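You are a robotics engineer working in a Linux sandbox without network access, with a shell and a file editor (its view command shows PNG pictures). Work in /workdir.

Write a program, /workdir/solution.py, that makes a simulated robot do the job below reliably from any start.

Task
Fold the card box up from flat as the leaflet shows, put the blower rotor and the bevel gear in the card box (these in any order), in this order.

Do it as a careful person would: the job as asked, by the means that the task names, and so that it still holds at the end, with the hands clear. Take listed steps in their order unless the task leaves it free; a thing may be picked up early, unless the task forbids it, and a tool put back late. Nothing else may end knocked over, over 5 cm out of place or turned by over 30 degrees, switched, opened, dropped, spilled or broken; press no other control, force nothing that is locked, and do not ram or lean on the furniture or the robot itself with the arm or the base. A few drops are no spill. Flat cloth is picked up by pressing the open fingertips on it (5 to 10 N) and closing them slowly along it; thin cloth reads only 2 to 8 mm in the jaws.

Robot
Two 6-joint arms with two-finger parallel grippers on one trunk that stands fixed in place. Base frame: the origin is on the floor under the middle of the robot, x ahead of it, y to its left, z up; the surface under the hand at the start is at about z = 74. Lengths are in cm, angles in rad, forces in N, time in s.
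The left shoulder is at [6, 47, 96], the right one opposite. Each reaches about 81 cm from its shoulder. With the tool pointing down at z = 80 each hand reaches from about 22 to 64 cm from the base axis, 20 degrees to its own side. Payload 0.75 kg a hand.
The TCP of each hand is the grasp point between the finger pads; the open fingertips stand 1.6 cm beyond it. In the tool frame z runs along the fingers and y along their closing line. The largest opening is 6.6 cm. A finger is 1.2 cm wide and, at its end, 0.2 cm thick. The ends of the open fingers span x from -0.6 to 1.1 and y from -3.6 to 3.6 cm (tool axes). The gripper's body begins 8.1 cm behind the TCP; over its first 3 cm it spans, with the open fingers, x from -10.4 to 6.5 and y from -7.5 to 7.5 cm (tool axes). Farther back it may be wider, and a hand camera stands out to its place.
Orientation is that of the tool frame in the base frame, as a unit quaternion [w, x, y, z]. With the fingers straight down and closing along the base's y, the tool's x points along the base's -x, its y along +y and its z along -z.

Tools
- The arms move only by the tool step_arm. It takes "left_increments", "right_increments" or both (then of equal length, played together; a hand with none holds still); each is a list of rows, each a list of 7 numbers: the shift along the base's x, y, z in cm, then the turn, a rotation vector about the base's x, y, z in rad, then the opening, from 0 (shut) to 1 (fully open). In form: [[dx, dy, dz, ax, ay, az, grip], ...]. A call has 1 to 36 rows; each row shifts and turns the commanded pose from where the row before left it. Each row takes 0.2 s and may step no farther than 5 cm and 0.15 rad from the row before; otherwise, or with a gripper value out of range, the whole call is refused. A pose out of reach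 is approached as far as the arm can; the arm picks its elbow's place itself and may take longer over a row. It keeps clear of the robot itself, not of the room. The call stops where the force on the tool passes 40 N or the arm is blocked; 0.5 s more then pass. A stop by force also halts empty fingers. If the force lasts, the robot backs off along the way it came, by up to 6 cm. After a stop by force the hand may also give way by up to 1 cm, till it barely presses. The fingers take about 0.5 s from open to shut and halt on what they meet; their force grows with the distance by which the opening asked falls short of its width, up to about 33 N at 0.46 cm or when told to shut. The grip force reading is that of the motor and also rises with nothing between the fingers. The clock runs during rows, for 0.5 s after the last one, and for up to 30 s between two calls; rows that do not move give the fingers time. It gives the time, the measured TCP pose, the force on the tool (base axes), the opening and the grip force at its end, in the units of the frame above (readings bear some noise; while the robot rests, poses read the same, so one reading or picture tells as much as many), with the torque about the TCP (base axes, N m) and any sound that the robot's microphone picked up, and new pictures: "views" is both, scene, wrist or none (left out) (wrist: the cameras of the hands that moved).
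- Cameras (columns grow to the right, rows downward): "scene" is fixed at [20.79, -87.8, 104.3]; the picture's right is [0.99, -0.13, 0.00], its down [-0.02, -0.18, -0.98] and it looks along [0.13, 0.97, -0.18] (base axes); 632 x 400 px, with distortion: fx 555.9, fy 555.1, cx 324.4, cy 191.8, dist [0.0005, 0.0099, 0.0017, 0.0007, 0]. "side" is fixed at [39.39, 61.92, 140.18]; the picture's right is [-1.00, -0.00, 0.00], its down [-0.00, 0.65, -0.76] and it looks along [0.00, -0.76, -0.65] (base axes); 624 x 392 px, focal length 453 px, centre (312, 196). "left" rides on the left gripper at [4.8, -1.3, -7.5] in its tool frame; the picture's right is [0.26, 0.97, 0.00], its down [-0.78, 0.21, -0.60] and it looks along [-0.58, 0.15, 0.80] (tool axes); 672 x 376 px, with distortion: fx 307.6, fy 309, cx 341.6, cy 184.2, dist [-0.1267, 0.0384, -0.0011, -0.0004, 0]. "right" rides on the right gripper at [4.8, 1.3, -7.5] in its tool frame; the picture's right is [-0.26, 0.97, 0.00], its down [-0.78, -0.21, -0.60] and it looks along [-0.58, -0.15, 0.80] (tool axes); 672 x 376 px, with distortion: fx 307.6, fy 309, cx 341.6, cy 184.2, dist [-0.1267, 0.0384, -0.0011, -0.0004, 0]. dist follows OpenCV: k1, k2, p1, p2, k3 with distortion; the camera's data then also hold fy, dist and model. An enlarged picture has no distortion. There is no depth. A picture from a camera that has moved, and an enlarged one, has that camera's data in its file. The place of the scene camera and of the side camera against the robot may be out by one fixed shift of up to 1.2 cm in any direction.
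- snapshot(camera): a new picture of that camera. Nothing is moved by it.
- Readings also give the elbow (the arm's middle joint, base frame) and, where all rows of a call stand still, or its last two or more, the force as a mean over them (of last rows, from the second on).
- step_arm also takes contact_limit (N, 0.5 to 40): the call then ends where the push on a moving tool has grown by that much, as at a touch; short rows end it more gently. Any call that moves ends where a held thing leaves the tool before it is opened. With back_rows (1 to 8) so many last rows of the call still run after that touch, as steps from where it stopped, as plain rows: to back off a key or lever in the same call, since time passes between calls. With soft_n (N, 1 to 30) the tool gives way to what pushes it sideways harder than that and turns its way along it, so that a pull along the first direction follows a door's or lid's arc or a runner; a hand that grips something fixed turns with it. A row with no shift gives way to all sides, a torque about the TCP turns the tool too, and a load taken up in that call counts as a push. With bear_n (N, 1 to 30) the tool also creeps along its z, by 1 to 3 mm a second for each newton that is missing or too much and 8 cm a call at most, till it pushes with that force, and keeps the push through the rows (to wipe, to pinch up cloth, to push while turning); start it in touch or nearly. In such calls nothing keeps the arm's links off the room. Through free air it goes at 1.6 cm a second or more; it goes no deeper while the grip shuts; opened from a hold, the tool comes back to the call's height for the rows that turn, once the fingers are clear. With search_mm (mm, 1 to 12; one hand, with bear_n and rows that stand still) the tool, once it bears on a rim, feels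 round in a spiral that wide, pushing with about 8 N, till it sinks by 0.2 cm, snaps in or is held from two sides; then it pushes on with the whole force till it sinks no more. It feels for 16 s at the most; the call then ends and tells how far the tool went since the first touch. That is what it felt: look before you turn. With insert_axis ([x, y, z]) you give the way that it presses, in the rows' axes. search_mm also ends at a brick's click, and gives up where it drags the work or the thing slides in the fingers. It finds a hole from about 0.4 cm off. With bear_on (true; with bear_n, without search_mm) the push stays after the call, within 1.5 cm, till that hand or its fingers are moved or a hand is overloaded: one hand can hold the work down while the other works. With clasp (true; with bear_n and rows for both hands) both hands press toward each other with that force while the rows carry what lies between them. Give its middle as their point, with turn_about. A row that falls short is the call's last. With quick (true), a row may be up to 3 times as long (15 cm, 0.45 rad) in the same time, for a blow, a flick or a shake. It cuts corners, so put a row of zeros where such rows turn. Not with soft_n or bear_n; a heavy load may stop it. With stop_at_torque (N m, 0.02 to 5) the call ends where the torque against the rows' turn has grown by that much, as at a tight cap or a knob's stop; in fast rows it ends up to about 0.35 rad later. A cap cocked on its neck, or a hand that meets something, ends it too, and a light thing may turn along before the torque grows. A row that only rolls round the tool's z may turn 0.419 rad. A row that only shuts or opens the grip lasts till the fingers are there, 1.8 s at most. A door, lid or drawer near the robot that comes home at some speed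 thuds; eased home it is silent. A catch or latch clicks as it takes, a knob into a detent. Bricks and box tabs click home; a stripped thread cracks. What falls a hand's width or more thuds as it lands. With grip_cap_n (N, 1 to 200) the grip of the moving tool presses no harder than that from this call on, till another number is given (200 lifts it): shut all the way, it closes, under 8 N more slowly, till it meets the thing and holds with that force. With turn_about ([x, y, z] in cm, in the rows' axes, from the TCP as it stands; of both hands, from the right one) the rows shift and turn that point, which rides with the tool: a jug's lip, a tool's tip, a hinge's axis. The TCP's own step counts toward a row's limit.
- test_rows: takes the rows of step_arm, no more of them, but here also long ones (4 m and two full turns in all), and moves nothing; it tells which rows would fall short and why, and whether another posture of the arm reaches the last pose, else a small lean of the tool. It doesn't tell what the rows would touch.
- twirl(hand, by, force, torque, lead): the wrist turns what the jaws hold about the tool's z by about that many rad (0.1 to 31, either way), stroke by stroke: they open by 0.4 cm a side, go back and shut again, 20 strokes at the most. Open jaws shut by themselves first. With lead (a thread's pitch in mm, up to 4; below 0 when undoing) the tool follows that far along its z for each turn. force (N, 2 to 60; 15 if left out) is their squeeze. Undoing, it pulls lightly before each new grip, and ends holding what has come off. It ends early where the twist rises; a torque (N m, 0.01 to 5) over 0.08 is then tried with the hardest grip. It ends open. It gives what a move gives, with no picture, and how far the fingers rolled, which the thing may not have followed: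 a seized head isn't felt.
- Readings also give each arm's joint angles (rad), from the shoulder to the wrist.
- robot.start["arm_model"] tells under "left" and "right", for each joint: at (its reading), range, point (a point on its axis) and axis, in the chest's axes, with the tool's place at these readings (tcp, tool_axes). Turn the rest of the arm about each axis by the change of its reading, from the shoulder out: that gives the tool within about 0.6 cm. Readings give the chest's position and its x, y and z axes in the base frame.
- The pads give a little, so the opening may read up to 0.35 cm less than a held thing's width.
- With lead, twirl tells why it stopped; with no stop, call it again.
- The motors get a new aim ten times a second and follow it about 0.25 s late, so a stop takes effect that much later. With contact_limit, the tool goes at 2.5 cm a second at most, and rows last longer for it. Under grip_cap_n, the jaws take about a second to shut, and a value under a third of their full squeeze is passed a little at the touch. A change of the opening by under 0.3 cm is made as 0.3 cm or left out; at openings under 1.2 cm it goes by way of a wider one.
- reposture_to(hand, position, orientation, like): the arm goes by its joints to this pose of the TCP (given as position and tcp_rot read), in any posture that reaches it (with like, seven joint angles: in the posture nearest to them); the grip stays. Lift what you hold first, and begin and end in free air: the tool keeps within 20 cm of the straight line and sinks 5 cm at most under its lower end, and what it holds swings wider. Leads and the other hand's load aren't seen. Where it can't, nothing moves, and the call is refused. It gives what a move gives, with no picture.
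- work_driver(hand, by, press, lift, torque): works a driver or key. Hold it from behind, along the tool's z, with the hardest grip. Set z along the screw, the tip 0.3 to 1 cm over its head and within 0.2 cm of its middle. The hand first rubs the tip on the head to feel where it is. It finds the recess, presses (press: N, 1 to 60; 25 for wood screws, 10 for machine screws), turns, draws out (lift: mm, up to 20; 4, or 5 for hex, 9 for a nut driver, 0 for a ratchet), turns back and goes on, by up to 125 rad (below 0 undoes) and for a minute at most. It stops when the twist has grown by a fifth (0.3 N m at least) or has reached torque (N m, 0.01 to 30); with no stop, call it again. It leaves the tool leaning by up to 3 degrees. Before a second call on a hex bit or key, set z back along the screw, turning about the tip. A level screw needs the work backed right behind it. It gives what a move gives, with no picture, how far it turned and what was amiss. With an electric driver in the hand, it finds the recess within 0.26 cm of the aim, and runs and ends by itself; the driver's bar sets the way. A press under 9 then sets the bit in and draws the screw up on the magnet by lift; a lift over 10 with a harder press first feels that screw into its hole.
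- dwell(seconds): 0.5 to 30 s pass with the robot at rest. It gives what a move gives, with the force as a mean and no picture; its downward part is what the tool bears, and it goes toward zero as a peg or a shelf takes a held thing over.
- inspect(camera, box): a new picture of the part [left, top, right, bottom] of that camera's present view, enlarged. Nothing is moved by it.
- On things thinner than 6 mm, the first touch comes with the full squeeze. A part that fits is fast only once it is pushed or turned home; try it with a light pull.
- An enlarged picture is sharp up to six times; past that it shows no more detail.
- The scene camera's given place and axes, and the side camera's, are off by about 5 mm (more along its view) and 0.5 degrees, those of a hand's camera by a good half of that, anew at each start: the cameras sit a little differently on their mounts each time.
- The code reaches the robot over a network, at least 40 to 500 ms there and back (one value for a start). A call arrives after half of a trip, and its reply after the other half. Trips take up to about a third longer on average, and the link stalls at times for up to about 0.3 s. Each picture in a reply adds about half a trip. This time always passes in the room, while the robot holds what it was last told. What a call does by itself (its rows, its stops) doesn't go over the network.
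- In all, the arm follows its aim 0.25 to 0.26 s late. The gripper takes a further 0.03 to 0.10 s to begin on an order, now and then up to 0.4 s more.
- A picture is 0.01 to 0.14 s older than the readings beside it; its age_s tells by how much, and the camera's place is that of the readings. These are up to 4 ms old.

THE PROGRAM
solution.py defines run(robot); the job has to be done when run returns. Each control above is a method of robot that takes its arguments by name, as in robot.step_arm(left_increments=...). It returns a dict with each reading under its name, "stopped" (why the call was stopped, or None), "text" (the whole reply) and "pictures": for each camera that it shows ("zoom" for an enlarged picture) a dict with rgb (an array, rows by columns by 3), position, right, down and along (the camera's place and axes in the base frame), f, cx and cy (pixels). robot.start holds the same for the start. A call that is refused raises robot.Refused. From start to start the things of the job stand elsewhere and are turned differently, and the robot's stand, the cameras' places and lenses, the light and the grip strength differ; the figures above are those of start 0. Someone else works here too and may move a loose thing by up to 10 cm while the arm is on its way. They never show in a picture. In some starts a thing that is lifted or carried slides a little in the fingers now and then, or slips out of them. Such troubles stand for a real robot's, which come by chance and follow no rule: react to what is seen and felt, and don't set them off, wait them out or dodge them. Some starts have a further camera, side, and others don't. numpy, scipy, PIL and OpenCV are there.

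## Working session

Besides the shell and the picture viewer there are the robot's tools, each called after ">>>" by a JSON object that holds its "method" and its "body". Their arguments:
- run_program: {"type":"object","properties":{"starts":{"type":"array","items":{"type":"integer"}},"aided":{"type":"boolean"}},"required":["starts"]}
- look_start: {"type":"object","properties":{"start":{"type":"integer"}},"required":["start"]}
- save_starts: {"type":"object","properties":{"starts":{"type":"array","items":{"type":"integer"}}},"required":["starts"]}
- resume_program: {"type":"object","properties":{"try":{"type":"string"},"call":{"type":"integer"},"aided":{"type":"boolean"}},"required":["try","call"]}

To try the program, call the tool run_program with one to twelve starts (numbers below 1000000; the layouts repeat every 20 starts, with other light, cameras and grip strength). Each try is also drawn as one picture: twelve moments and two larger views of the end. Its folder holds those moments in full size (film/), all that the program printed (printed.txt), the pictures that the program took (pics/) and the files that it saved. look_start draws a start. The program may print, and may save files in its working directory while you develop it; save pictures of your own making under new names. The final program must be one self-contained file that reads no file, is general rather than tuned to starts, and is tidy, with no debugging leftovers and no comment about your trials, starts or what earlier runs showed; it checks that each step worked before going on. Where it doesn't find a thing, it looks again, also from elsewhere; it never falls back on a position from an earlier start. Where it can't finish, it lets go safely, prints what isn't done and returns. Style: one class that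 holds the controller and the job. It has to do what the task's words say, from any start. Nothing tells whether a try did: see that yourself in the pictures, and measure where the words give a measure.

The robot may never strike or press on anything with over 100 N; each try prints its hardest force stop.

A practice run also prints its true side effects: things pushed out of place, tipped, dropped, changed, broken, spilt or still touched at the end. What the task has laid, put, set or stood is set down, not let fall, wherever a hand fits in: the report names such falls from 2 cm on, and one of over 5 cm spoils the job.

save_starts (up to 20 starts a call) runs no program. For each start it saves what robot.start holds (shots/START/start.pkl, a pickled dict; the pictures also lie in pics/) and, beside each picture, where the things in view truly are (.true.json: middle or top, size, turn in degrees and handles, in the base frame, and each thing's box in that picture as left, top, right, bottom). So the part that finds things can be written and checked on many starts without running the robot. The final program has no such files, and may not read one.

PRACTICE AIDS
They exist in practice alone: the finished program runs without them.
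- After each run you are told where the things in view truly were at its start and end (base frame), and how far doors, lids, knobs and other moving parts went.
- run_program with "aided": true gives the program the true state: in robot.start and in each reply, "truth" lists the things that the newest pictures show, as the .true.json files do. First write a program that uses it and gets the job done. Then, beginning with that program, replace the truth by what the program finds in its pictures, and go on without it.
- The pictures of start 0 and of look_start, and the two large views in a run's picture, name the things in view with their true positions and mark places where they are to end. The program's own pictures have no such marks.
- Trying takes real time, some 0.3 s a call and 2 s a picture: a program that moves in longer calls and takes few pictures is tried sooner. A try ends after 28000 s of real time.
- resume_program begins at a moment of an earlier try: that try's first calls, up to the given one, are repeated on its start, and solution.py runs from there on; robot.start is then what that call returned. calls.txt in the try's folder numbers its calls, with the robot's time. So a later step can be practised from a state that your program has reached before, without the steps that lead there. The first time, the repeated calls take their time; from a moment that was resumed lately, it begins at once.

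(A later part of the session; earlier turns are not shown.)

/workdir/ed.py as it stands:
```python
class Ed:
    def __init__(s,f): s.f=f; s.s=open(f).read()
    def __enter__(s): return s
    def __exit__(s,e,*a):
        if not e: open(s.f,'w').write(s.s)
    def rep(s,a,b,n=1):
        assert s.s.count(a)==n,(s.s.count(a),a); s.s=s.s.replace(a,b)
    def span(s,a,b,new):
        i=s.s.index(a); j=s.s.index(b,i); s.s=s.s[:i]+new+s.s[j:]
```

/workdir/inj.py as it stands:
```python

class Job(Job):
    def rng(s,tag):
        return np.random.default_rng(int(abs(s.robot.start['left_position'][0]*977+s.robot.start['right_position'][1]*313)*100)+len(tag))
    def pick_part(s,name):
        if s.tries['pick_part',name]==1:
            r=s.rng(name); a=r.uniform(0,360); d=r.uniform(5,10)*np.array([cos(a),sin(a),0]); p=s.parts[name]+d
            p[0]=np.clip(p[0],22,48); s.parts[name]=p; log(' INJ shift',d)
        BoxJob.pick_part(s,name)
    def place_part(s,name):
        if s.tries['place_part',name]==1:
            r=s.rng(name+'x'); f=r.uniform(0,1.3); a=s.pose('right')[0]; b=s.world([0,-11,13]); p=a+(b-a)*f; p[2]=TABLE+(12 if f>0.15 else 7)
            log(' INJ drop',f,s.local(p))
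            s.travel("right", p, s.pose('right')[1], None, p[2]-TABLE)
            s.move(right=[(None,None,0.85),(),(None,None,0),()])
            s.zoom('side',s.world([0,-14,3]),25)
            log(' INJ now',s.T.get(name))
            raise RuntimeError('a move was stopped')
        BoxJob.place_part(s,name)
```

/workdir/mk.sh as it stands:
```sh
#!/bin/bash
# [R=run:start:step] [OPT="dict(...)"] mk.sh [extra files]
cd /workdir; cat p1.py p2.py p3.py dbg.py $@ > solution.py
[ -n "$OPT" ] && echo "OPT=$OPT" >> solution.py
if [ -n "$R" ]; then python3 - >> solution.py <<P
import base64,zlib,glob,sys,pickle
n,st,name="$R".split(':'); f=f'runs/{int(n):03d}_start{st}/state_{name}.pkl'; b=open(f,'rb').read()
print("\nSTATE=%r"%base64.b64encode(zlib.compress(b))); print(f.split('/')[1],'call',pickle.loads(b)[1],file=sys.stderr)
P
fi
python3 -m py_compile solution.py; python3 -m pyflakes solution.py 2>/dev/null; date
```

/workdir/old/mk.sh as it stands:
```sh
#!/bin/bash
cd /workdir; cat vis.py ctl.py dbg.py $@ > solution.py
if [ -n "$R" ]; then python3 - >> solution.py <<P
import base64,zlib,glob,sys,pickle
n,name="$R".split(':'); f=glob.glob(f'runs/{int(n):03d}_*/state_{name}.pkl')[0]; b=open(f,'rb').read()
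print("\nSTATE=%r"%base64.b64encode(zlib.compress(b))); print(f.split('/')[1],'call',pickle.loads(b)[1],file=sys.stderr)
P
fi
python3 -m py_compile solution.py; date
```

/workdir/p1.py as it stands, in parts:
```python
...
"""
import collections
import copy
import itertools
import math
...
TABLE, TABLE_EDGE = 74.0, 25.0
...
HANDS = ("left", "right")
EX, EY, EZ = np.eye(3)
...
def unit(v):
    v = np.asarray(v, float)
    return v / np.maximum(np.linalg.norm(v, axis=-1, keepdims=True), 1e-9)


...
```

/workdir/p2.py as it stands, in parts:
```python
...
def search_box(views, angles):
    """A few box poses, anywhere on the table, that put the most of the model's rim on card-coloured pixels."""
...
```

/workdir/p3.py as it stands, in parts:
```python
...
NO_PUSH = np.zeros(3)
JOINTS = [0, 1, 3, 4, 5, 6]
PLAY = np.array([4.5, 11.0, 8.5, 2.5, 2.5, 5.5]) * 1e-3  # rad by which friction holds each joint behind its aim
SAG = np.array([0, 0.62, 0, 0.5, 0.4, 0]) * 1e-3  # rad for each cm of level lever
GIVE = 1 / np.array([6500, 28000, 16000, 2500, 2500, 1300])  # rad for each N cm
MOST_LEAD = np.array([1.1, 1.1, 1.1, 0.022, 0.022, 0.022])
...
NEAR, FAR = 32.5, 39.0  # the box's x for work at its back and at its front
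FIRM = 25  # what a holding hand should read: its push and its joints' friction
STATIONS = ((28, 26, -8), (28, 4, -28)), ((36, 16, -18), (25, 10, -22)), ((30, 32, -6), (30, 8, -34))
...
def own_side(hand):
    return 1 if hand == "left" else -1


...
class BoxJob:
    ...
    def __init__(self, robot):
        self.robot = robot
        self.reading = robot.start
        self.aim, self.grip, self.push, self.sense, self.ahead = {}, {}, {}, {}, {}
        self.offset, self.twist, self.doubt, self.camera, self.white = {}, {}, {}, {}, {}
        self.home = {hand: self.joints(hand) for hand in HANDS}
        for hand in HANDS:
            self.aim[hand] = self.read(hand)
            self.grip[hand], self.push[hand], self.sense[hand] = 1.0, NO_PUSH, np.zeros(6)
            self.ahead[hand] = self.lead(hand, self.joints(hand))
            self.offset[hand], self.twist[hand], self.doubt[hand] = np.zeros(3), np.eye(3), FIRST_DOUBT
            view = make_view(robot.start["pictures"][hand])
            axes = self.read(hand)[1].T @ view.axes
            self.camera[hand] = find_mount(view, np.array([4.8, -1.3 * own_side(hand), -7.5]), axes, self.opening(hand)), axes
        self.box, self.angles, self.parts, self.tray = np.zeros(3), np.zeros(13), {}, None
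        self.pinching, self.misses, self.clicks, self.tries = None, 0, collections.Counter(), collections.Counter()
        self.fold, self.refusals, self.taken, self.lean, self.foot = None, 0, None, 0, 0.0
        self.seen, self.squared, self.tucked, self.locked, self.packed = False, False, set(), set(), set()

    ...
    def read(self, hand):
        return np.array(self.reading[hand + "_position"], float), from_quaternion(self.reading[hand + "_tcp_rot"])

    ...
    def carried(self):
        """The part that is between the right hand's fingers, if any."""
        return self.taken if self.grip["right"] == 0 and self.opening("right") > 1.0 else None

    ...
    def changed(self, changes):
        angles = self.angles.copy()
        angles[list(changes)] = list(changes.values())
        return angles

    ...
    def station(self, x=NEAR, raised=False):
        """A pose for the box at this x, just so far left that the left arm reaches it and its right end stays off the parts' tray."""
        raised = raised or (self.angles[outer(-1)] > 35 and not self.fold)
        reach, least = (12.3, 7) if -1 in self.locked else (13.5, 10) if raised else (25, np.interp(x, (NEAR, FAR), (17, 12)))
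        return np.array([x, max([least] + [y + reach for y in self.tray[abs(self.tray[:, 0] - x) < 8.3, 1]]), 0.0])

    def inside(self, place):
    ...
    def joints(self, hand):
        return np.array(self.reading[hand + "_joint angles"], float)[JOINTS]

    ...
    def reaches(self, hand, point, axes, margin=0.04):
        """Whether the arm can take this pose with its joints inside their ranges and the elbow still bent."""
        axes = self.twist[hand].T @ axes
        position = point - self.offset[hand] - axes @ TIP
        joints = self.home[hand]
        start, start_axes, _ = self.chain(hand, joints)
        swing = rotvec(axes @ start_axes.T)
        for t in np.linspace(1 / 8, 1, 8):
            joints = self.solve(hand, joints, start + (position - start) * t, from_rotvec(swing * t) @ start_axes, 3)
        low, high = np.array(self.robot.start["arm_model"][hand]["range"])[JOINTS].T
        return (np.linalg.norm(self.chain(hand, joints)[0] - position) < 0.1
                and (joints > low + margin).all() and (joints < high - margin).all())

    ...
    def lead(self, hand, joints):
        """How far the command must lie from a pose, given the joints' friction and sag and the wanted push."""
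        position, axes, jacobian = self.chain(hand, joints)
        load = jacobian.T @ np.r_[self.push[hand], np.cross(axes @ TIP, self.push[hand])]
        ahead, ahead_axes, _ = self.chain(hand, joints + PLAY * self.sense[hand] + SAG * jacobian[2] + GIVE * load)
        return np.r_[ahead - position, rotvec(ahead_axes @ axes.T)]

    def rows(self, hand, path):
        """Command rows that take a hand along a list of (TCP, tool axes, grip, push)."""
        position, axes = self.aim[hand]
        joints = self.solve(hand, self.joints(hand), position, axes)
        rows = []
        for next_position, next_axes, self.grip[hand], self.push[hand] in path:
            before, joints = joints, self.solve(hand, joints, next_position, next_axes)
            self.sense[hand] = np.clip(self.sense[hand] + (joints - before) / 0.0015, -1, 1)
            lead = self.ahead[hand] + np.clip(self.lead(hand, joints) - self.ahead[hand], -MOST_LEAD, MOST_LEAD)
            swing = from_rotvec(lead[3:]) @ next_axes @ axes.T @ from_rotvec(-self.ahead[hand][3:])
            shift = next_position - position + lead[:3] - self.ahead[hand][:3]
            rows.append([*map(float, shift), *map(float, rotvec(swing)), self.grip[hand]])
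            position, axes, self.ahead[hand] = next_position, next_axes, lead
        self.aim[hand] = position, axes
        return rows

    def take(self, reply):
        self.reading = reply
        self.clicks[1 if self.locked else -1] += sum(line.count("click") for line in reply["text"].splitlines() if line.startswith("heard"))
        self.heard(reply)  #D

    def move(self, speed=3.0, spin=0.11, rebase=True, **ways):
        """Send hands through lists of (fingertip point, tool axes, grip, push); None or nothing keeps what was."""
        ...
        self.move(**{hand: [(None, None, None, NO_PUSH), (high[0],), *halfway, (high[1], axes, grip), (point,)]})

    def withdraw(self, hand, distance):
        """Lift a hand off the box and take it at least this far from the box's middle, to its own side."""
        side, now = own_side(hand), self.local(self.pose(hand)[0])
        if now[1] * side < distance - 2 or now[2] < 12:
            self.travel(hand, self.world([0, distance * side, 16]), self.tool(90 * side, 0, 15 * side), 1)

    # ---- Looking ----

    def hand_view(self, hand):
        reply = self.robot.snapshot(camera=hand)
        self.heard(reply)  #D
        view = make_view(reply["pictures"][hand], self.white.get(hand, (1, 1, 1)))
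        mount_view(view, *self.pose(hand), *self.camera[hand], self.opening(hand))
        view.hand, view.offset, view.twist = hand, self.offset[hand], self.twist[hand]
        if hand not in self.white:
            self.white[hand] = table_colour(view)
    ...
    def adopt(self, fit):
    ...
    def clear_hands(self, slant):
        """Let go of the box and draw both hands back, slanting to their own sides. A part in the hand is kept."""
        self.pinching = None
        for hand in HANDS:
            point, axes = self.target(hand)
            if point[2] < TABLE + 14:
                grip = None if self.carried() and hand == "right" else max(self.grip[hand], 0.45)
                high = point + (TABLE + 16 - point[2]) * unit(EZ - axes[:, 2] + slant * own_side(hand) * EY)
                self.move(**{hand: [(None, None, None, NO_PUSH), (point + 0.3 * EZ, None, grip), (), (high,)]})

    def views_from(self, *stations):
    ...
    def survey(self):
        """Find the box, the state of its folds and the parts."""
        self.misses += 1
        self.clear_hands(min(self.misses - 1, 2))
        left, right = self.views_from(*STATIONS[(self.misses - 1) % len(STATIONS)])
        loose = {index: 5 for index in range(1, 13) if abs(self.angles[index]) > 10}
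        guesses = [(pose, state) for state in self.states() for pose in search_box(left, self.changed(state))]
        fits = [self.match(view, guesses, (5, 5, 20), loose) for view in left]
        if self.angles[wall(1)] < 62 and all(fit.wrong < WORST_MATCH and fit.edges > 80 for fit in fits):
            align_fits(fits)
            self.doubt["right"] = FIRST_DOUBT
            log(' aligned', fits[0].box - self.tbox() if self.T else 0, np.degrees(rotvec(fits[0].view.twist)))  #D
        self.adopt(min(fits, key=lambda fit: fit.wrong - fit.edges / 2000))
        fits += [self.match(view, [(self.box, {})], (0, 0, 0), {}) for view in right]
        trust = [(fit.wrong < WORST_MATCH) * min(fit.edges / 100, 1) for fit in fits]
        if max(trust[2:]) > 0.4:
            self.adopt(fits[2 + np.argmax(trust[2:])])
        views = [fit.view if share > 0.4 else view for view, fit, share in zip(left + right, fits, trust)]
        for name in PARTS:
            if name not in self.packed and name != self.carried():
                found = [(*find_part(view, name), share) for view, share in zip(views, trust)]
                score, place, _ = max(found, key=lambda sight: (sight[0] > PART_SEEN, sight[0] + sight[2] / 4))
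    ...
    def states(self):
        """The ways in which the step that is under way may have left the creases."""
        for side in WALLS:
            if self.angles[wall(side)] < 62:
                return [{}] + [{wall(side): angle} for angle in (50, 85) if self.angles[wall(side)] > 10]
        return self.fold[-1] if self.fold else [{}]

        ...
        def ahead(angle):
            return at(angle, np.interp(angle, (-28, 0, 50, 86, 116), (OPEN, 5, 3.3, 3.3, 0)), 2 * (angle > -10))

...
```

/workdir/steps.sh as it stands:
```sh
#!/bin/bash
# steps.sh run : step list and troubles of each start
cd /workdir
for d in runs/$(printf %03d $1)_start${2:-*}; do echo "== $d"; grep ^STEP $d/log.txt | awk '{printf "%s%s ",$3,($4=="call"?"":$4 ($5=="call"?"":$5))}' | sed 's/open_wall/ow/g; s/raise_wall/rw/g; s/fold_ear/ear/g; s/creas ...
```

```bash
cd /workdir && python3 - <<'P'
from ed import Ed
with Ed('p1.py') as e:
    e.rep("import collections\n","import collections\nimport contextlib\n")
with Ed('p2.py') as e:
    e.rep("""[::7]
    grid""","""[::7]
    points -= 0.9 * np.sign(points * [1, 1, 0]) * (points[:, 2:] > TABLE + 0.6)  # raised rims are kept clear of the background
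    grid""")
with Ed('p3.py') as e:
    e.rep("JOINTS = [0, 1, 3, 4, 5, 6]\n","JOINTS = [0, 1, 3, 4, 5, 6]\nBENT = np.array([0.6, 0.1, 1.55, 0, 1.5, 0.6])  # either arm, elbow up, with the hand pointing down over the table\nSTRETCHED = 0.6  # rad at the elbow\n")
    e.rep("        self.home = {hand: self.joints(hand) for hand in HANDS}\n","")
    e.rep("""            self.aim[hand] = self.read(hand)
            self.grip[hand], self.push[hand], self.sense[hand] = 1.0, NO_PUSH, np.zeros(6)
            self.ahead[hand] = self.lead(hand, self.joints(hand))
""","""            self.grip[hand], self.sense[hand] = 1.0, np.zeros(6)
            self.rest(hand)
""")
    e.rep("        joints = self.home[hand]\n","        joints = BENT\n")
    e.rep("""                for hand in HANDS:
                    self.push[hand], self.aim[hand] = NO_PUSH, self.read(hand)
                    self.ahead[hand] = self.lead(hand, self.joints(hand))
""","""                for hand in HANDS:
                    self.rest(hand)
""")
    e.rep('''    def rows(self, hand, path):''','''    def rest(self, hand):
        """Take the pose that a hand is in as its aim, with no push."""
        self.push[hand], self.aim[hand] = NO_PUSH, self.read(hand)
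        self.ahead[hand] = self.lead(hand, self.joints(hand))

    def rows(self, hand, path):''')
    e.rep('''    # ---- Looking ----
''','''    def bend_elbow(self, hand):
        """A stretched arm cannot follow straight lines: send it by its joints to its own side of the table."""
        with contextlib.suppress(self.robot.Refused):
            self.take(self.robot.reposture_to(hand=hand, position=[32, 26 * own_side(hand), TABLE + 27], orientation=[0, 0, 1, 0],
                                              like=np.insert(BENT, 2, 0).tolist()))
            self.rest(hand)

    # ---- Looking ----
''')
    e.rep("""                self.move(**{hand: [(None, None, None, NO_PUSH), (point + 0.3 * EZ, None, grip), (), (high,)]})
""","""                with contextlib.suppress(*[RuntimeError] * (slant > 0 and self.joints(hand)[2] < STRETCHED)):
                    self.move(**{hand: [(None, None, None, NO_PUSH), (point + 0.3 * EZ, None, grip), (), (high,)]})
            if self.joints(hand)[2] < STRETCHED:
                self.bend_elbow(hand)
""")
    e.rep("""        guesses = [(pose, state) for state in self.states() for pose in search_box(left, self.changed(state))]
""","""        last = [] if self.tray is None else [self.box]
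        guesses = [(pose, state) for state in self.states() for pose in last + search_box(left, self.changed(state))]
""")
    e.rep("""        self.adopt(min(fits, key=lambda fit: fit.wrong - fit.edges / 2000))
""","""        best = min(fits, key=lambda fit: fit.wrong - fit.edges / 2000)
        if best.edges < (70 if self.misses <= len(STATIONS) else 40):
            raise RuntimeError("the box is not in sight")
        self.adopt(best)
""")
    e.rep("""        return np.array([x, max([least] + [y + reach for y in self.tray[abs(self.tray[:, 0] - x) < 8.3, 1]]), 0.0])
""","""        y = max([least] + [y + reach for y in self.tray[abs(self.tray[:, 0] - x) < 8.3, 1]])
        return np.array([x, min(y, LEFTMOST), 0.0])
""")
    e.rep("FIRM = 25 ","LEFTMOST = 23.5  # the box's greatest y, for the right arm's reach\nFIRM = 25 ")
P
grep -n "contextlib.suppress(\*" -B8 -A6 p3.py
```

```text
349-    def clear_hands(self, slant):
350-        """Let go of the box and draw both hands back, slanting to their own sides. A part in the hand is kept."""
351-        self.pinching = None
352-        for hand in HANDS:
353-            point, axes = self.target(hand)
354-            if point[2] < TABLE + 14:
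355-                grip = None if self.carried() and hand == "right" else max(self.grip[hand], 0.45)
356-                high = point + (TABLE + 16 - point[2]) * unit(EZ - axes[:, 2] + slant * own_side(hand) * EY)
357:                with contextlib.suppress(*[RuntimeError] * (slant > 0 and self.joints(hand)[2] < STRETCHED)):
358-                    self.move(**{hand: [(None, None, None, NO_PUSH), (point + 0.3 * EZ, None, grip), (), (high,)]})
359-            if self.joints(hand)[2] < STRETCHED:
360-                self.bend_elbow(hand)
361-
362-    def views_from(self, *stations):
363-        """Pictures from high over the table, with the hands at each of these (x, left y, right y)."""
```

```bash
cd /workdir && python3 - <<'P'
from ed import Ed
with Ed('p3.py') as e:
    e.span("            if point[2] < TABLE + 14:\n                grip = None if self.carried()","    def views_from",'''            stuck = slant > 1 and self.joints(hand)[2] < STRETCHED
            if point[2] < TABLE + 14 and not stuck:
                grip = None if self.carried() and hand == "right" else max(self.grip[hand], 0.45)
                high = point + (TABLE + 16 - point[2]) * unit(EZ - axes[:, 2] + slant * own_side(hand) * EY)
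                self.move(**{hand: [(None, None, None, NO_PUSH), (point + 0.3 * EZ, None, grip), (), (high,)]})
            if self.joints(hand)[2] < STRETCHED:
                self.bend_elbow(hand)

''')
P
OPT="dict(maxfail=8,maxrep=6,tmax=1800)" ./mk.sh inj.py
```

```text
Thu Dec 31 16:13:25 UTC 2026
```

>>> {"method": "run_program", "body": {"starts": [60,61,62,64], "aided": true}}

```text
start 60: the program ran to its end; ended at 674 s after 427 calls; force stops 0; side effects: om bevel was dropped, not set down; bevel gear was let fall 10 cm into its place; picture: runs/096_start60/film.png
truly, at the start (base frame, cm): card box middle [35.4, 0.5, 74.1], turned -54.0 degrees; blower rotor middle [32.0, -25.2, 75.7], turned -102.0 degrees; card box inside top [35.7, 0.7, 74.3], turned -54.0 degrees; bevel gear middle [39.9, -26.9, 75.6], turned -102.0 degrees; card box back wall middle [43.3, 6.3, 74.1], turned to 0.0 degrees (shut 90.0, open 0.0); card box front wall middle [27.5, -5.3, 74.1], turned to 0.0 degrees (shut 90.0, open 0.0); card box left outer wall middle [27.1, 11.8, 74.1], turned to 0.0 degrees (shut 90.0, open 0.0); card box right outer wall middle [43.7, -10.8, 74.1], turned to 0.0 degrees (shut 90.0, open 0.0); order tray middle [35.9, -26.0, 74.6], turned -102.0 degrees; card box left back ear middle [35.2, 17.1, 74.1], turned to 0.0 degrees (shut 90.0, open 0.0); card box left front ear middle [19.6, 5.7, 74.1], turned to 0.0 degrees (shut 90.0, open 0.0); card box right back ear middle [51.2, -4.7, 74.1], turned to 0.0 degrees (shut 90.0, open 0.0); card box left wall top middle [25.0, 14.6, 74.1], turned to 0.0 degrees (shut 90.0, open 0.0); card box right front ear middle [35.5, -16.1, 74.1], turned to 0.0 degrees (shut 90.0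, open 0.0); card box right wall top middle [45.7, -13.6, 74.1], turned to 0.0 degrees (shut 90.0, open 0.0); card box left inner wall middle [23.0, 17.4, 74.1], turned to 0.0 degrees (shut 90.0, open 0.0)
truly, at the end (base frame, cm): card box middle [32.2, 6.1, 74.1], turned -92.0 degrees; blower rotor middle [32.0, 8.0, 75.6], turned 173.0 degrees; card box inside top [32.6, 6.1, 74.3], turned -92.0 degrees; bevel gear middle [29.1, 1.2, 75.5], turned -100.0 degrees; card box left wall top middle [32.5, 16.6, 80.5], turned to 89.1 degrees (shut 90.0, open 0.0); card box left outer wall middle [32.5, 16.9, 77.3], turned to 89.5 degrees (shut 90.0, open 0.0); card box left front ear middle [28.7, 16.7, 77.3], turned to 89.6 degrees (shut 90.0, open 0.0); card box left inner wall middle [32.5, 16.2, 77.4], turned to 90.2 degrees (shut 90.0, open 0.0); card box left back ear middle [36.3, 16.5, 77.3], turned to 89.6 degrees (shut 90.0, open 0.0); order tray middle [34.4, -26.0, 74.6], turned -103.0 degrees; card box right wall top middle [31.9, -4.4, 80.5], turned to 89.7 degrees (shut 90.0, open 0.0); card box front wall middle [25.4, 6.3, 77.3], turned to 87.1 degrees (shut 90.0, open 0.0); card box right outer wall middle [31.9, -4.8, 77.3], turned to 89.5 degrees (shut 90.0, open 0.0); card box back wall middle [39.0, 5.9, 77.3], turned to 87.2 degrees (shut 90.0, open 0.0); card box right front ear middle [28.1, -4.3, 77.3], turned to 89.6 degrees (shut 90.0, open 0.0); card box right inner wall middle [31.9, -4.1, 77.4], turned to 89.7 degrees (shut 90.0, open 0.0)
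truly, parts that move: card box back wall turns from 90 (shut) to 0 (open) degrees: 0 at the start, 0 to 147.3 on the way, 87.2 at the end; card box front wall turns from 90 (shut) to 0 (open) degrees: 0 at the start, 0 to 146.8 on the way, 87.1 at the end; card box left outer wall turns from 90 (shut) to 0 (open) degrees: 0 at the start, -0.1 to 90.4 on the way, 89.5 at the end; card box right outer wall turns from 90 (shut) to 0 (open) degrees: 0 at the start, -0.3 to 90.5 on the way, 89.5 at the end; card box left back ear turns from 90 (shut) to 0 (open) degrees: 0 at the start, -29.3 to 150.5 on the way, 89.6 at the end; card box left front ear turns from 90 (shut) to 0 (open) degrees: 0 at the start, -27.9 to 150.2 on the way, 89.6 at the end; card box right back ear turns from 90 (shut) to 0 (open) degrees: 0 at the start, -29.3 to 158.2 on the way, 89.6 at the end; card box left wall top turns from 90 (shut) to 0 (open) degrees: 0 at the start, 0 to 99.9 on the way, 89.1 at the end
The box is folded and both parts are in it.

start 61: the program ran to its end; ended at 828 s after 433 calls; force stops 0; side effects: none; picture: runs/096_start61/film.png
truly, at the start (base frame, cm): card box middle [38.7, 23.0, 74.1], turned -101.0 degrees; blower rotor middle [25.9, -7.7, 75.7], turned -149.0 degrees; card box inside top [39.1, 22.9, 74.3], turned -101.0 degrees; bevel gear middle [30.0, -14.5, 75.6], turned -149.0 degrees; card box front wall middle [29.1, 24.8, 74.1], turned to 0.0 degrees (shut 90.0, open 0.0); card box left front ear middle [31.8, 38.0, 74.1], turned to 0.0 degrees (shut 90.0, open 0.0); card box left outer wall middle [41.4, 36.7, 74.1], turned to 0.0 degrees (shut 90.0, open 0.0); card box left wall top middle [42.1, 40.1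, 74.1], turned to 0.0 degrees (shut 90.0, open 0.0); card box back wall middle [48.4, 21.1, 74.1], turned to 0.0 degrees (shut 90.0, open 0.0); card box right front ear middle [26.7, 11.6, 74.1], turned to 0.0 degrees (shut 90.0, open 0.0); card box left back ear middle [50.8, 34.4, 74.1], turned to 0.0 degrees (shut 90.0, open 0.0); card box right outer wall middle [36.1, 9.2, 74.1], turned to 0.0 degrees (shut 90.0, open 0.0); card box left inner wall middle [42.7, 43.5, 74.1], turned to 0.0 degrees (shut 90.0, open 0.0); order tray middle [28.0, -11.1, 74.6], turned -149.0 degrees; card box right inner wall middle [34.8, 2.4, 74.1], turned to 0.0 degrees (shut 90.0, open 0.0); card box right wall top middle [35.4, 5.8, 74.1], turned to 0.0 degrees (shut 90.0, open 0.0)
truly, at the end (base frame, cm): card box middle [33.2, 11.9, 74.1], turned -89.0 degrees; blower rotor middle [33.6, 13.5, 75.6], turned 125.0 degrees; card box inside top [33.6, 11.9, 74.3], turned -89.0 degrees; bevel gear middle [34.1, 8.8, 75.7], turned -34.0 degrees; card box left wall top middle [33.1, 22.4, 80.5], turned to 88.0 degrees (shut 90.0, open 0.0); card box left front ear middle [29.2, 22.4, 77.4], turned to 89.5 degrees (shut 90.0, open 0.0); card box left outer wall middle [33.1, 22.8, 77.3], turned to 89.5 degrees (shut 90.0, open 0.0); card box left inner wall middle [33.1, 22.1, 77.4], turned to 91.3 degrees (shut 90.0, open 0.0); card box left back ear middle [36.8, 22.5, 77.2], turned to 89.6 degrees (shut 90.0, open 0.0); card box front wall middle [26.3, 11.9, 77.3], turned to 86.2 degrees (shut 90.0, open 0.0); order tray middle [27.0, -13.5, 74.6], turned -149.0 degrees; card box back wall middle [39.9, 12.0, 77.3], turned to 88.7 degrees (shut 90.0, open 0.0); folded teal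 t-shirt middle [52.2, -25.0, 79.2], turned -90.0 degrees; card box right wall top middle [33.3, 1.4, 80.4], turned to 92.8 degrees (shut 90.0, open 0.0); folded teal t-shirt middle [53.3, -25.1, 77.1], turned -89.0 degrees; card box right inner wall middle [33.3, 1.8, 77.3], turned to 86.5 degrees (shut 90.0, open 0.0)
truly, parts that move: card box front wall turns from 90 (shut) to 0 (open) degrees: 0 at the start, 0 to 145.8 on the way, 86.2 at the end; card box left front ear turns from 90 (shut) to 0 (open) degrees: 0 at the start, -26.3 to 143 on the way, 89.5 at the end; card box left outer wall turns from 90 (shut) to 0 (open) degrees: 0 at the start, -0.1 to 90.4 on the way, 89.5 at the end; card box left wall top turns from 90 (shut) to 0 (open) degrees: 0 at the start, 0 to 98.4 on the way, 88 at the end; card box back wall turns from 90 (shut) to 0 (open) degrees: 0 at the start, 0 to 143.7 on the way, 88.7 at the end; card box right front ear turns from 90 (shut) to 0 (open) degrees: 0 at the start, -26.3 to 144.8 on the way, 89.6 at the end; card box left back ear turns from 90 (shut) to 0 (open) degrees: 0 at the start, -20.3 to 139.1 on the way, 89.6 at the end; card box right outer wall turns from 90 (shut) to 0 (open) degrees: 0 at the start, -0.1 to 90.4 on the way, 89.6 at the end
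The box is folded and both parts are in it.

start 62: the program ran to its end; ended at 660 s after 412 calls; force stops 0; side effects: none; picture: runs/096_start62/film.png
truly, at the start (base frame, cm): card box middle [41.0, 17.5, 74.1], turned -110.0 degrees; blower rotor middle [34.1, -12.4, 75.7], turned -86.0 degrees; card box inside top [41.3, 17.3, 74.3], turned -110.0 degrees; bevel gear middle [42.1, -11.8, 75.6], turned -86.0 degrees; card box right inner wall middle [33.8, -2.2, 74.1], turned to 0.0 degrees (shut 90.0, open 0.0); order tray middle [38.1, -12.1, 74.6], turned -86.0 degrees; card box right wall top middle [35.0, 1.0, 74.1], turned to 0.0 degrees (shut 90.0, open 0.0); card box right outer wall middle [36.2, 4.3, 74.1], turned to 0.0 degrees (shut 90.0, open 0.0); card box right back ear middle [45.4, 1.5, 74.1], turned to 0.0 degrees (shut 90.0, open 0.0); card box right front ear middle [27.3, 8.1, 74.1], turned to 0.0 degrees (shut 90.0, open 0.0); card box front wall middle [31.7, 20.8, 74.1], turned to 0.0 degrees (shut 90.0, open 0.0); card box back wall middle [50.2, 14.1, 74.1], turned to 0.0 degrees (shut 90.0, open 0.0); card box left front ear middle [36.5, 33.5, 74.1], turned to 0.0 degrees (shut 90.0, open 0.0); card box left outer wall middle [45.7, 30.6, 74.1], turned to 0.0 degrees (shut 90.0, open 0.0); card box left wall top middle [46.9, 33.9, 74.1], turned to 0.0 degrees (shut 90.0, open 0.0); folded teal t-shirt middle [62.2, -30.0, 79.2], turned -90.0 degrees
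truly, at the end (base frame, cm): card box middle [31.9, 5.9, 74.1], turned -89.0 degrees; blower rotor middle [31.9, 7.8, 75.6], turned 93.0 degrees; card box inside top [32.3, 5.9, 74.3], turned -89.0 degrees; bevel gear middle [32.1, 2.9, 75.7], turned -40.0 degrees; card box left wall top middle [31.7, 16.4, 80.5], turned to 86.8 degrees (shut 90.0, open 0.0); card box left outer wall middle [31.7, 16.7, 77.3], turned to 89.5 degrees (shut 90.0, open 0.0); card box left inner wall middle [31.7, 16.0, 77.4], turned to 92.6 degrees (shut 90.0, open 0.0); card box left front ear middle [27.9, 16.3, 77.3], turned to 89.6 degrees (shut 90.0, open 0.0); card box left back ear middle [35.5, 16.4, 77.3], turned to 89.6 degrees (shut 90.0, open 0.0); card box right wall top middle [32.1, -4.7, 80.5], turned to 87.3 degrees (shut 90.0, open 0.0); order tray middle [39.8, -12.1, 74.6], turned -85.0 degrees; card box right outer wall middle [32.1, -5.0, 77.3], turned to 89.5 degrees (shut 90.0, open 0.0); card box front wall middle [25.1, 5.7, 77.3], turned to 87.1 degrees (shut 90.0, open 0.0); card box right front ear middle [28.3, -4.7, 77.3], turned to 89.6 degrees (shut 90.0, open 0.0); card box right inner wall middle [32.1, -4.3, 77.4], turned to 92.0 degrees (shut 90.0, open 0.0); card box back wall middle [38.7, 6.0, 77.3], turned to 88.3 degrees (shut 90.0, open 0.0)
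truly, parts that move: card box right inner wall turns from 90 (shut) to 0 (open) degrees: 0 at the start, 0 to 109.7 on the way, 92 at the end; card box right wall top turns from 90 (shut) to 0 (open) degrees: 0 at the start, 0 to 99.4 on the way, 87.3 at the end; card box right outer wall turns from 90 (shut) to 0 (open) degrees: 0 at the start, 0 to 90.4 on the way, 89.5 at the end; card box right back ear turns from 90 (shut) to 0 (open) degrees: 0 at the start, -27.9 to 151.6 on the way, 89.6 at the end; card box right front ear turns from 90 (shut) to 0 (open) degrees: 0 at the start, -29.4 to 152 on the way, 89.6 at the end; card box front wall turns from 90 (shut) to 0 (open) degrees: 0 at the start, 0 to 147.4 on the way, 87.1 at the end; card box back wall turns from 90 (shut) to 0 (open) degrees: 0 at the start, 0 to 146.6 on the way, 88.3 at the end; card box left front ear turns from 90 (shut) to 0 (open) degrees: 0 at the start, -29.4 to 148.9 on the way, 89.6 at the end
The box is folded and both parts are in it.

start 64: the program ran to its end; ended at 703 s after 432 calls; force stops 0; side effects: none; picture: runs/096_start64/film.png
truly, at the start (base frame, cm): card box middle [30.8, 16.9, 74.1], turned -103.0 degrees; blower rotor middle [26.4, -15.3, 75.7], turned -105.0 degrees; card box inside top [31.2, 16.8, 74.3], turned -103.0 degrees; bevel gear middle [34.2, -17.4, 75.6], turned -105.0 degrees; card box left back ear middle [43.3, 27.8, 74.1], turned to 0.0 degrees (shut 90.0, open 0.0); card box left outer wall middle [34.0, 30.5, 74.1], turned to 0.0 degrees (shut 90.0, open 0.0); card box left wall top middle [34.8, 33.9, 74.1], turned to 0.0 degrees (shut 90.0, open 0.0); card box back wall middle [40.3, 14.6, 74.1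], turned to 0.0 degrees (shut 90.0, open 0.0); card box left inner wall middle [35.6, 37.2, 74.1], turned to 0.0 degrees (shut 90.0, open 0.0); box leaflet middle [61.3, 18.8, 87.3], turned -105.0 degrees; card box right inner wall middle [26.0, -3.5, 74.1], turned to 0.0 degrees (shut 90.0, open 0.0); card box left front ear middle [24.4, 32.2, 74.1], turned to 0.0 degrees (shut 90.0, open 0.0); card box right wall top middle [26.8, -0.1, 74.1], turned to 0.0 degrees (shut 90.0, open 0.0); order tray middle [30.3, -16.3, 74.6], turned -105.0 degrees; card box front wall middle [21.2, 19.1, 74.1], turned to 0.0 degrees (shut 90.0, open 0.0); card box right outer wall middle [27.6, 3.2, 74.1], turned to 0.0 degrees (shut 90.0, open 0.0)
truly, at the end (base frame, cm): card box middle [32.6, 6.3, 74.1], turned -90.0 degrees; blower rotor middle [32.1, 7.1, 75.6], turned -5.0 degrees; card box inside top [33.0, 6.3, 74.3], turned -90.0 degrees; bevel gear middle [32.0, 2.4, 75.7], turned 95.0 degrees; card box left wall top middle [32.6, 16.8, 80.5], turned to 88.7 degrees (shut 90.0, open 0.0); card box left outer wall middle [32.6, 17.2, 77.3], turned to 89.5 degrees (shut 90.0, open 0.0); card box left front ear middle [28.8, 16.8, 77.3], turned to 89.6 degrees (shut 90.0, open 0.0); card box left inner wall middle [32.6, 16.5, 77.4], turned to 90.6 degrees (shut 90.0, open 0.0); card box left back ear middle [36.4, 16.8, 77.3], turned to 89.6 degrees (shut 90.0, open 0.0); order tray middle [31.1, -13.8, 74.6], turned -108.0 degrees; card box right wall top middle [32.6, -4.2, 80.5], turned to 87.9 degrees (shut 90.0, open 0.0); folded teal t-shirt middle [52.2, -30.0, 79.2], turned -90.0 degrees; card box front wall middle [25.8, 6.3, 77.3], turned to 87.0 degrees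 (shut 90.0, open 0.0); card box right outer wall middle [32.6, -4.5, 77.3], turned to 89.5 degrees (shut 90.0, open 0.0); card box right front ear middle [28.8, -4.2, 77.3], turned to 89.6 degrees (shut 90.0, open 0.0); card box back wall middle [39.4, 6.3, 77.3], turned to 87.5 degrees (shut 90.0, open 0.0)
truly, parts that move: card box left back ear turns from 90 (shut) to 0 (open) degrees: 0 at the start, -14.3 to 149.7 on the way, 89.6 at the end; card box left outer wall turns from 90 (shut) to 0 (open) degrees: 0 at the start, 0 to 90.4 on the way, 89.5 at the end; card box left wall top turns from 90 (shut) to 0 (open) degrees: 0 at the start, 0 to 99.4 on the way, 88.7 at the end; card box back wall turns from 90 (shut) to 0 (open) degrees: 0 at the start, 0 to 141.7 on the way, 87.5 at the end; card box left inner wall turns from 90 (shut) to 0 (open) degrees: 0 at the start, 0 to 109 on the way, 90.6 at the end; card box right inner wall turns from 90 (shut) to 0 (open) degrees: 0 at the start, 0 to 109.7 on the way, 91.4 at the end; card box left front ear turns from 90 (shut) to 0 (open) degrees: 0 at the start, -27.9 to 146.4 on the way, 89.6 at the end; card box right wall top turns from 90 (shut) to 0 (open) degrees: 0 at the start, 0 to 99.4 on the way, 87.9 at the end
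The box is folded and both parts are in it.
```

```bash
cd /workdir && ./steps.sh 96 && grep -h "INJ" runs/096_start*/log.txt | cut -c1-200
```

```text
== runs/096_start60
survey survey slide survey ow1 rw1 st39.0 ow-1 ow-1 rw-1 ear-11 ear11 ear-1-1 ear1-1 sq-1 cf-1 rf-1 cf1 rf1 pickrotor survey pickrotor placerotor survey pickrotor placerotor survey survey pickgear placegear survey 
  # ['stops so far: 1', 'stopped in row 8 (left hand): the arm was blocked; the commanded pose is now the measured one']
FAILED RuntimeError('a move was stopped') ['survey:793', 'views_from:784', 'move:659']  box[35.4  0.5 36. ] t0
FAILED RuntimeError('the blower rotor is not where it was') ['pick_part:1459', 'pick_part:1252'] F87 B87 rf90 lf90 rb90 lb90 Ro90 Rt90 Ri90 Lo90 Lt89 Li90 box[32.3  6.3 -2. ] t0
FAILED RuntimeError('a move was stopped') ['place_part:1468'] F87 B87 rf90 lf90 rb90 lb90 Ro90 Rt90 Ri90 Lo90 Lt89 Li90 box[32.3  6.3 -2. ] t0
FAILED RuntimeError('the blower rotor is not in the box') ['place_part:1469', 'place_part:1289'] F87 B87 rf90 lf90 rb90 lb90 Ro90 Rt90 Ri90 Lo90 Lt89 Li90 box[32.2  6.1 -2. ] t0
FAILED RuntimeError('the blower rotor is not in sight') ['survey:821'] F87 B87 rf90 lf90 rb90 lb90 Ro90 Rt90 Ri90 Lo90 Lt89 Li90 box[32.2  6.1 -2. ] t0
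FAILED RuntimeError('a move was stopped') ['place_part:1468'] F87 B87 rf90 lf90 rb90 lb90 Ro90 Rt90 Ri90 Lo90 Lt89 Li90 box[32.2  6.1 -2. ] t0
== runs/096_start61
survey slide survey ow1 rw1 st39.0 ow-1 st39.0 rw-1 st39.0 ear-11 ear11 ear-1-1 ear1-1 sq-1 cf-1 rf-1 cf1 survey cf1 rf1 pickrotor placerotor survey survey placerotor pickgear placegear survey pickgear placegear 
  # ['right hand out of reach, approached as far as the arm can: row 2 (row 2: joint 2 at its end (1 is at the shoulder); short by 0.8 cm and 0.0 rad)']
FAILED RuntimeError('a pose was out of reach') ['crease_flap:1092', 'carry:932', 'move:664'] F86 B88 rf90 lf85 rb90 lb82 Ro90 Rt93 Ri86 box[31.9 13.2  1. ] t1
  # ['right hand out of reach, approached as far as the arm can: row 8 (row 8: joint 2 at its end (1 is at the shoulder); short by 1.5 cm and 0.0 rad)']
FAILED RuntimeError('a pose was out of reach') ['place_part:1464', 'travel:696', 'move:664'] F86 B89 rf90 lf90 rb90 lb90 Ro90 Rt93 Ri86 Lo90 Lt88 Li91 box[33.1 12.   1. ] t0
  # ['right hand out of reach, approached as far as the arm can: row 4 (row 4: joint 2 at its end (1 is at the shoulder); short by 2.3 cm and 0.017 rad)']
FAILED RuntimeError('a pose was out of reach') ['survey:792', 'clear_hands:775', 'move:664'] F86 B89 rf90 lf90 rb90 lb90 Ro90 Rt93 Ri86 Lo90 Lt88 Li91 box[33.1 12.   1. ] t0
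  # ['right hand out of reach, approached as far as the arm can: row 5 (row 5: the arm would meet the other arm; short by 1.0 cm and 0.0 rad)']
FAILED RuntimeError('a move was stopped') ['place_part:1468'] F86 B89 rf90 lf90 rb90 lb90 Ro90 Rt93 Ri86 Lo90 Lt88 Li91 box[33.2 12.   1. ] t0
== runs/096_start62
survey slide survey ow1 rw1 st39.0 ow-1 rw-1 ear-11 ear11 ear-1-1 ear1-1 sq-1 cf-1 rf-1 cf1 rf1 pickrotor placerotor survey pickrotor placerotor pickgear survey pickgear placegear survey pickgear placegear 
FAILED RuntimeError('a move was stopped') ['place_part:1468'] F87 B88 rf90 lf90 rb90 lb90 Ro90 Rt87 Ri92 Lo90 Lt87 Li93 box[32.3  6.   1. ] t0
FAILED RuntimeError('the bevel gear is not where it was') ['pick_part:1459', 'pick_part:1252'] F87 B88 rf90 lf90 rb90 lb90 Ro90 Rt87 Ri92 Lo90 Lt87 Li93 box[32.  6.  1.] t0
FAILED RuntimeError('a move was stopped') ['place_part:1468'] F87 B88 rf90 lf90 rb90 lb90 Ro90 Rt87 Ri92 Lo90 Lt87 Li93 box[32.  6.  1.] t0
== runs/096_start64
survey slide survey ow1 rw1 st39.0 ow-1 rw-1 ear-11 ear11 ear-1-1 ear1-1 sq-1 cf-1 rf-1 cf1 rf1 pickrotor survey pickrotor placerotor survey pickrotor survey pickrotor placerotor pickgear placegear survey pickgear placegear 
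FAILED RuntimeError('the blower rotor is not where it was') ['pick_part:1459', 'pick_part:1252'] F87 B88 rf90 lf90 rb90 lb90 Ro90 Rt88 Ri91 Lo90 Lt89 Li91 box[32.4  6.   0. ] t0
FAILED RuntimeError('a move was stopped') ['place_part:1468'] F87 B88 rf90 lf90 rb90 lb90 Ro90 Rt88 Ri91 Lo90 Lt89 Li91 box[32.4  6.   0. ] t0
FAILED RuntimeError('a finger has landed on something beside the blower rotor') ['pick_part:1459', 'pick_part:1262'] F87 B88 rf90 lf90 rb90 lb90 Ro90 Rt88 Ri91 Lo90 Lt89 Li91 box[32.4  6.   0. ] t0
FAILED RuntimeError('a move was stopped') ['place_part:1468'] F87 B88 rf90 lf90 rb90 lb90 Ro90 Rt88 Ri91 Lo90 Lt89 Li91 box[32.4  6.3  0. ] t0
 INJ shift [-4.66 -7.16  0.  ]
 INJ drop 0.98 [  0.02 -11.34  12.  ]
 INJ now {'name': 'blower rotor', 'centre': [31.2, -8.4, 75.3], 'size': [4.4, 4.4, 2.6], 'yaw': 173.0, 'tilt': 180, 'foot_top_z': [74.0, 76.6]}
 INJ shift [-5.44  3.14  0.  ]
 INJ drop 1.30 [-2.49 -4.64 12.  ]
 INJ now {'name': 'bevel gear', 'centre': [29.1, 1.2, 75.5], 'size': [4.1, 4.1, 2.4], 'yaw': -100.0, 'tilt': 0, 'foot_top_z': [74.3, 76.7]}
 INJ shift [-0.16  5.57  0.  ]
 INJ drop 1.12 [ 0.98 -9.75 12.  ]
 INJ shift [7.23 0.96 0.  ]
 INJ drop 0.26 [ -3.17 -23.39  12.  ]
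 INJ now {'name': 'bevel gear', 'centre': [27.5, -12.1, 75.8], 'size': [4.1, 4.1, 2.4], 'yaw': 52.0, 'tilt': 127, 'foot_top_z': [72.8, 78.8]}
 INJ shift [5.04 0.74 0.  ]
 INJ drop 0.52 [  1.12 -14.67  12.  ]
 INJ now {'name': 'blower rotor', 'centre': [33.2, -12.2, 75.7], 'size': [4.4, 4.4, 2.6], 'yaw': 93.0, 'tilt': 180, 'foot_top_z': [74.4, 77.0]}
 INJ shift [-4.3  -7.87  0.  ]
 INJ drop 0.79 [  2.33 -12.48  12.  ]
 INJ now {'name': 'bevel gear', 'centre': [28.3, -10.6, 75.4], 'size': [4.1, 4.1, 2.4], 'yaw': 49.0, 'tilt': 127, 'foot_top_z': [72.4, 78.4]}
 INJ shift [-4.68 -8.59  0.  ]
 INJ drop 0.35 [ -3.52 -17.18  12.  ]
 INJ now {'name': 'blower rotor', 'centre': [27.1, -14.1, 75.7], 'size': [4.4, 4.4, 2.6], 'yaw': 87.0, 'tilt': 180, 'foot_top_z': [74.4, 77.0]}
 INJ shift [-6.4  -2.51  0.  ]
 INJ drop 0.71 [  0.72 -14.25  12.  ]
 INJ now {'name': 'bevel gear', 'centre': [35.8, -6.9, 75.4], 'size': [4.1, 4.1, 2.4], 'yaw': 95.0, 'tilt': 127, 'foot_top_z': [72.4, 78.4]}
```

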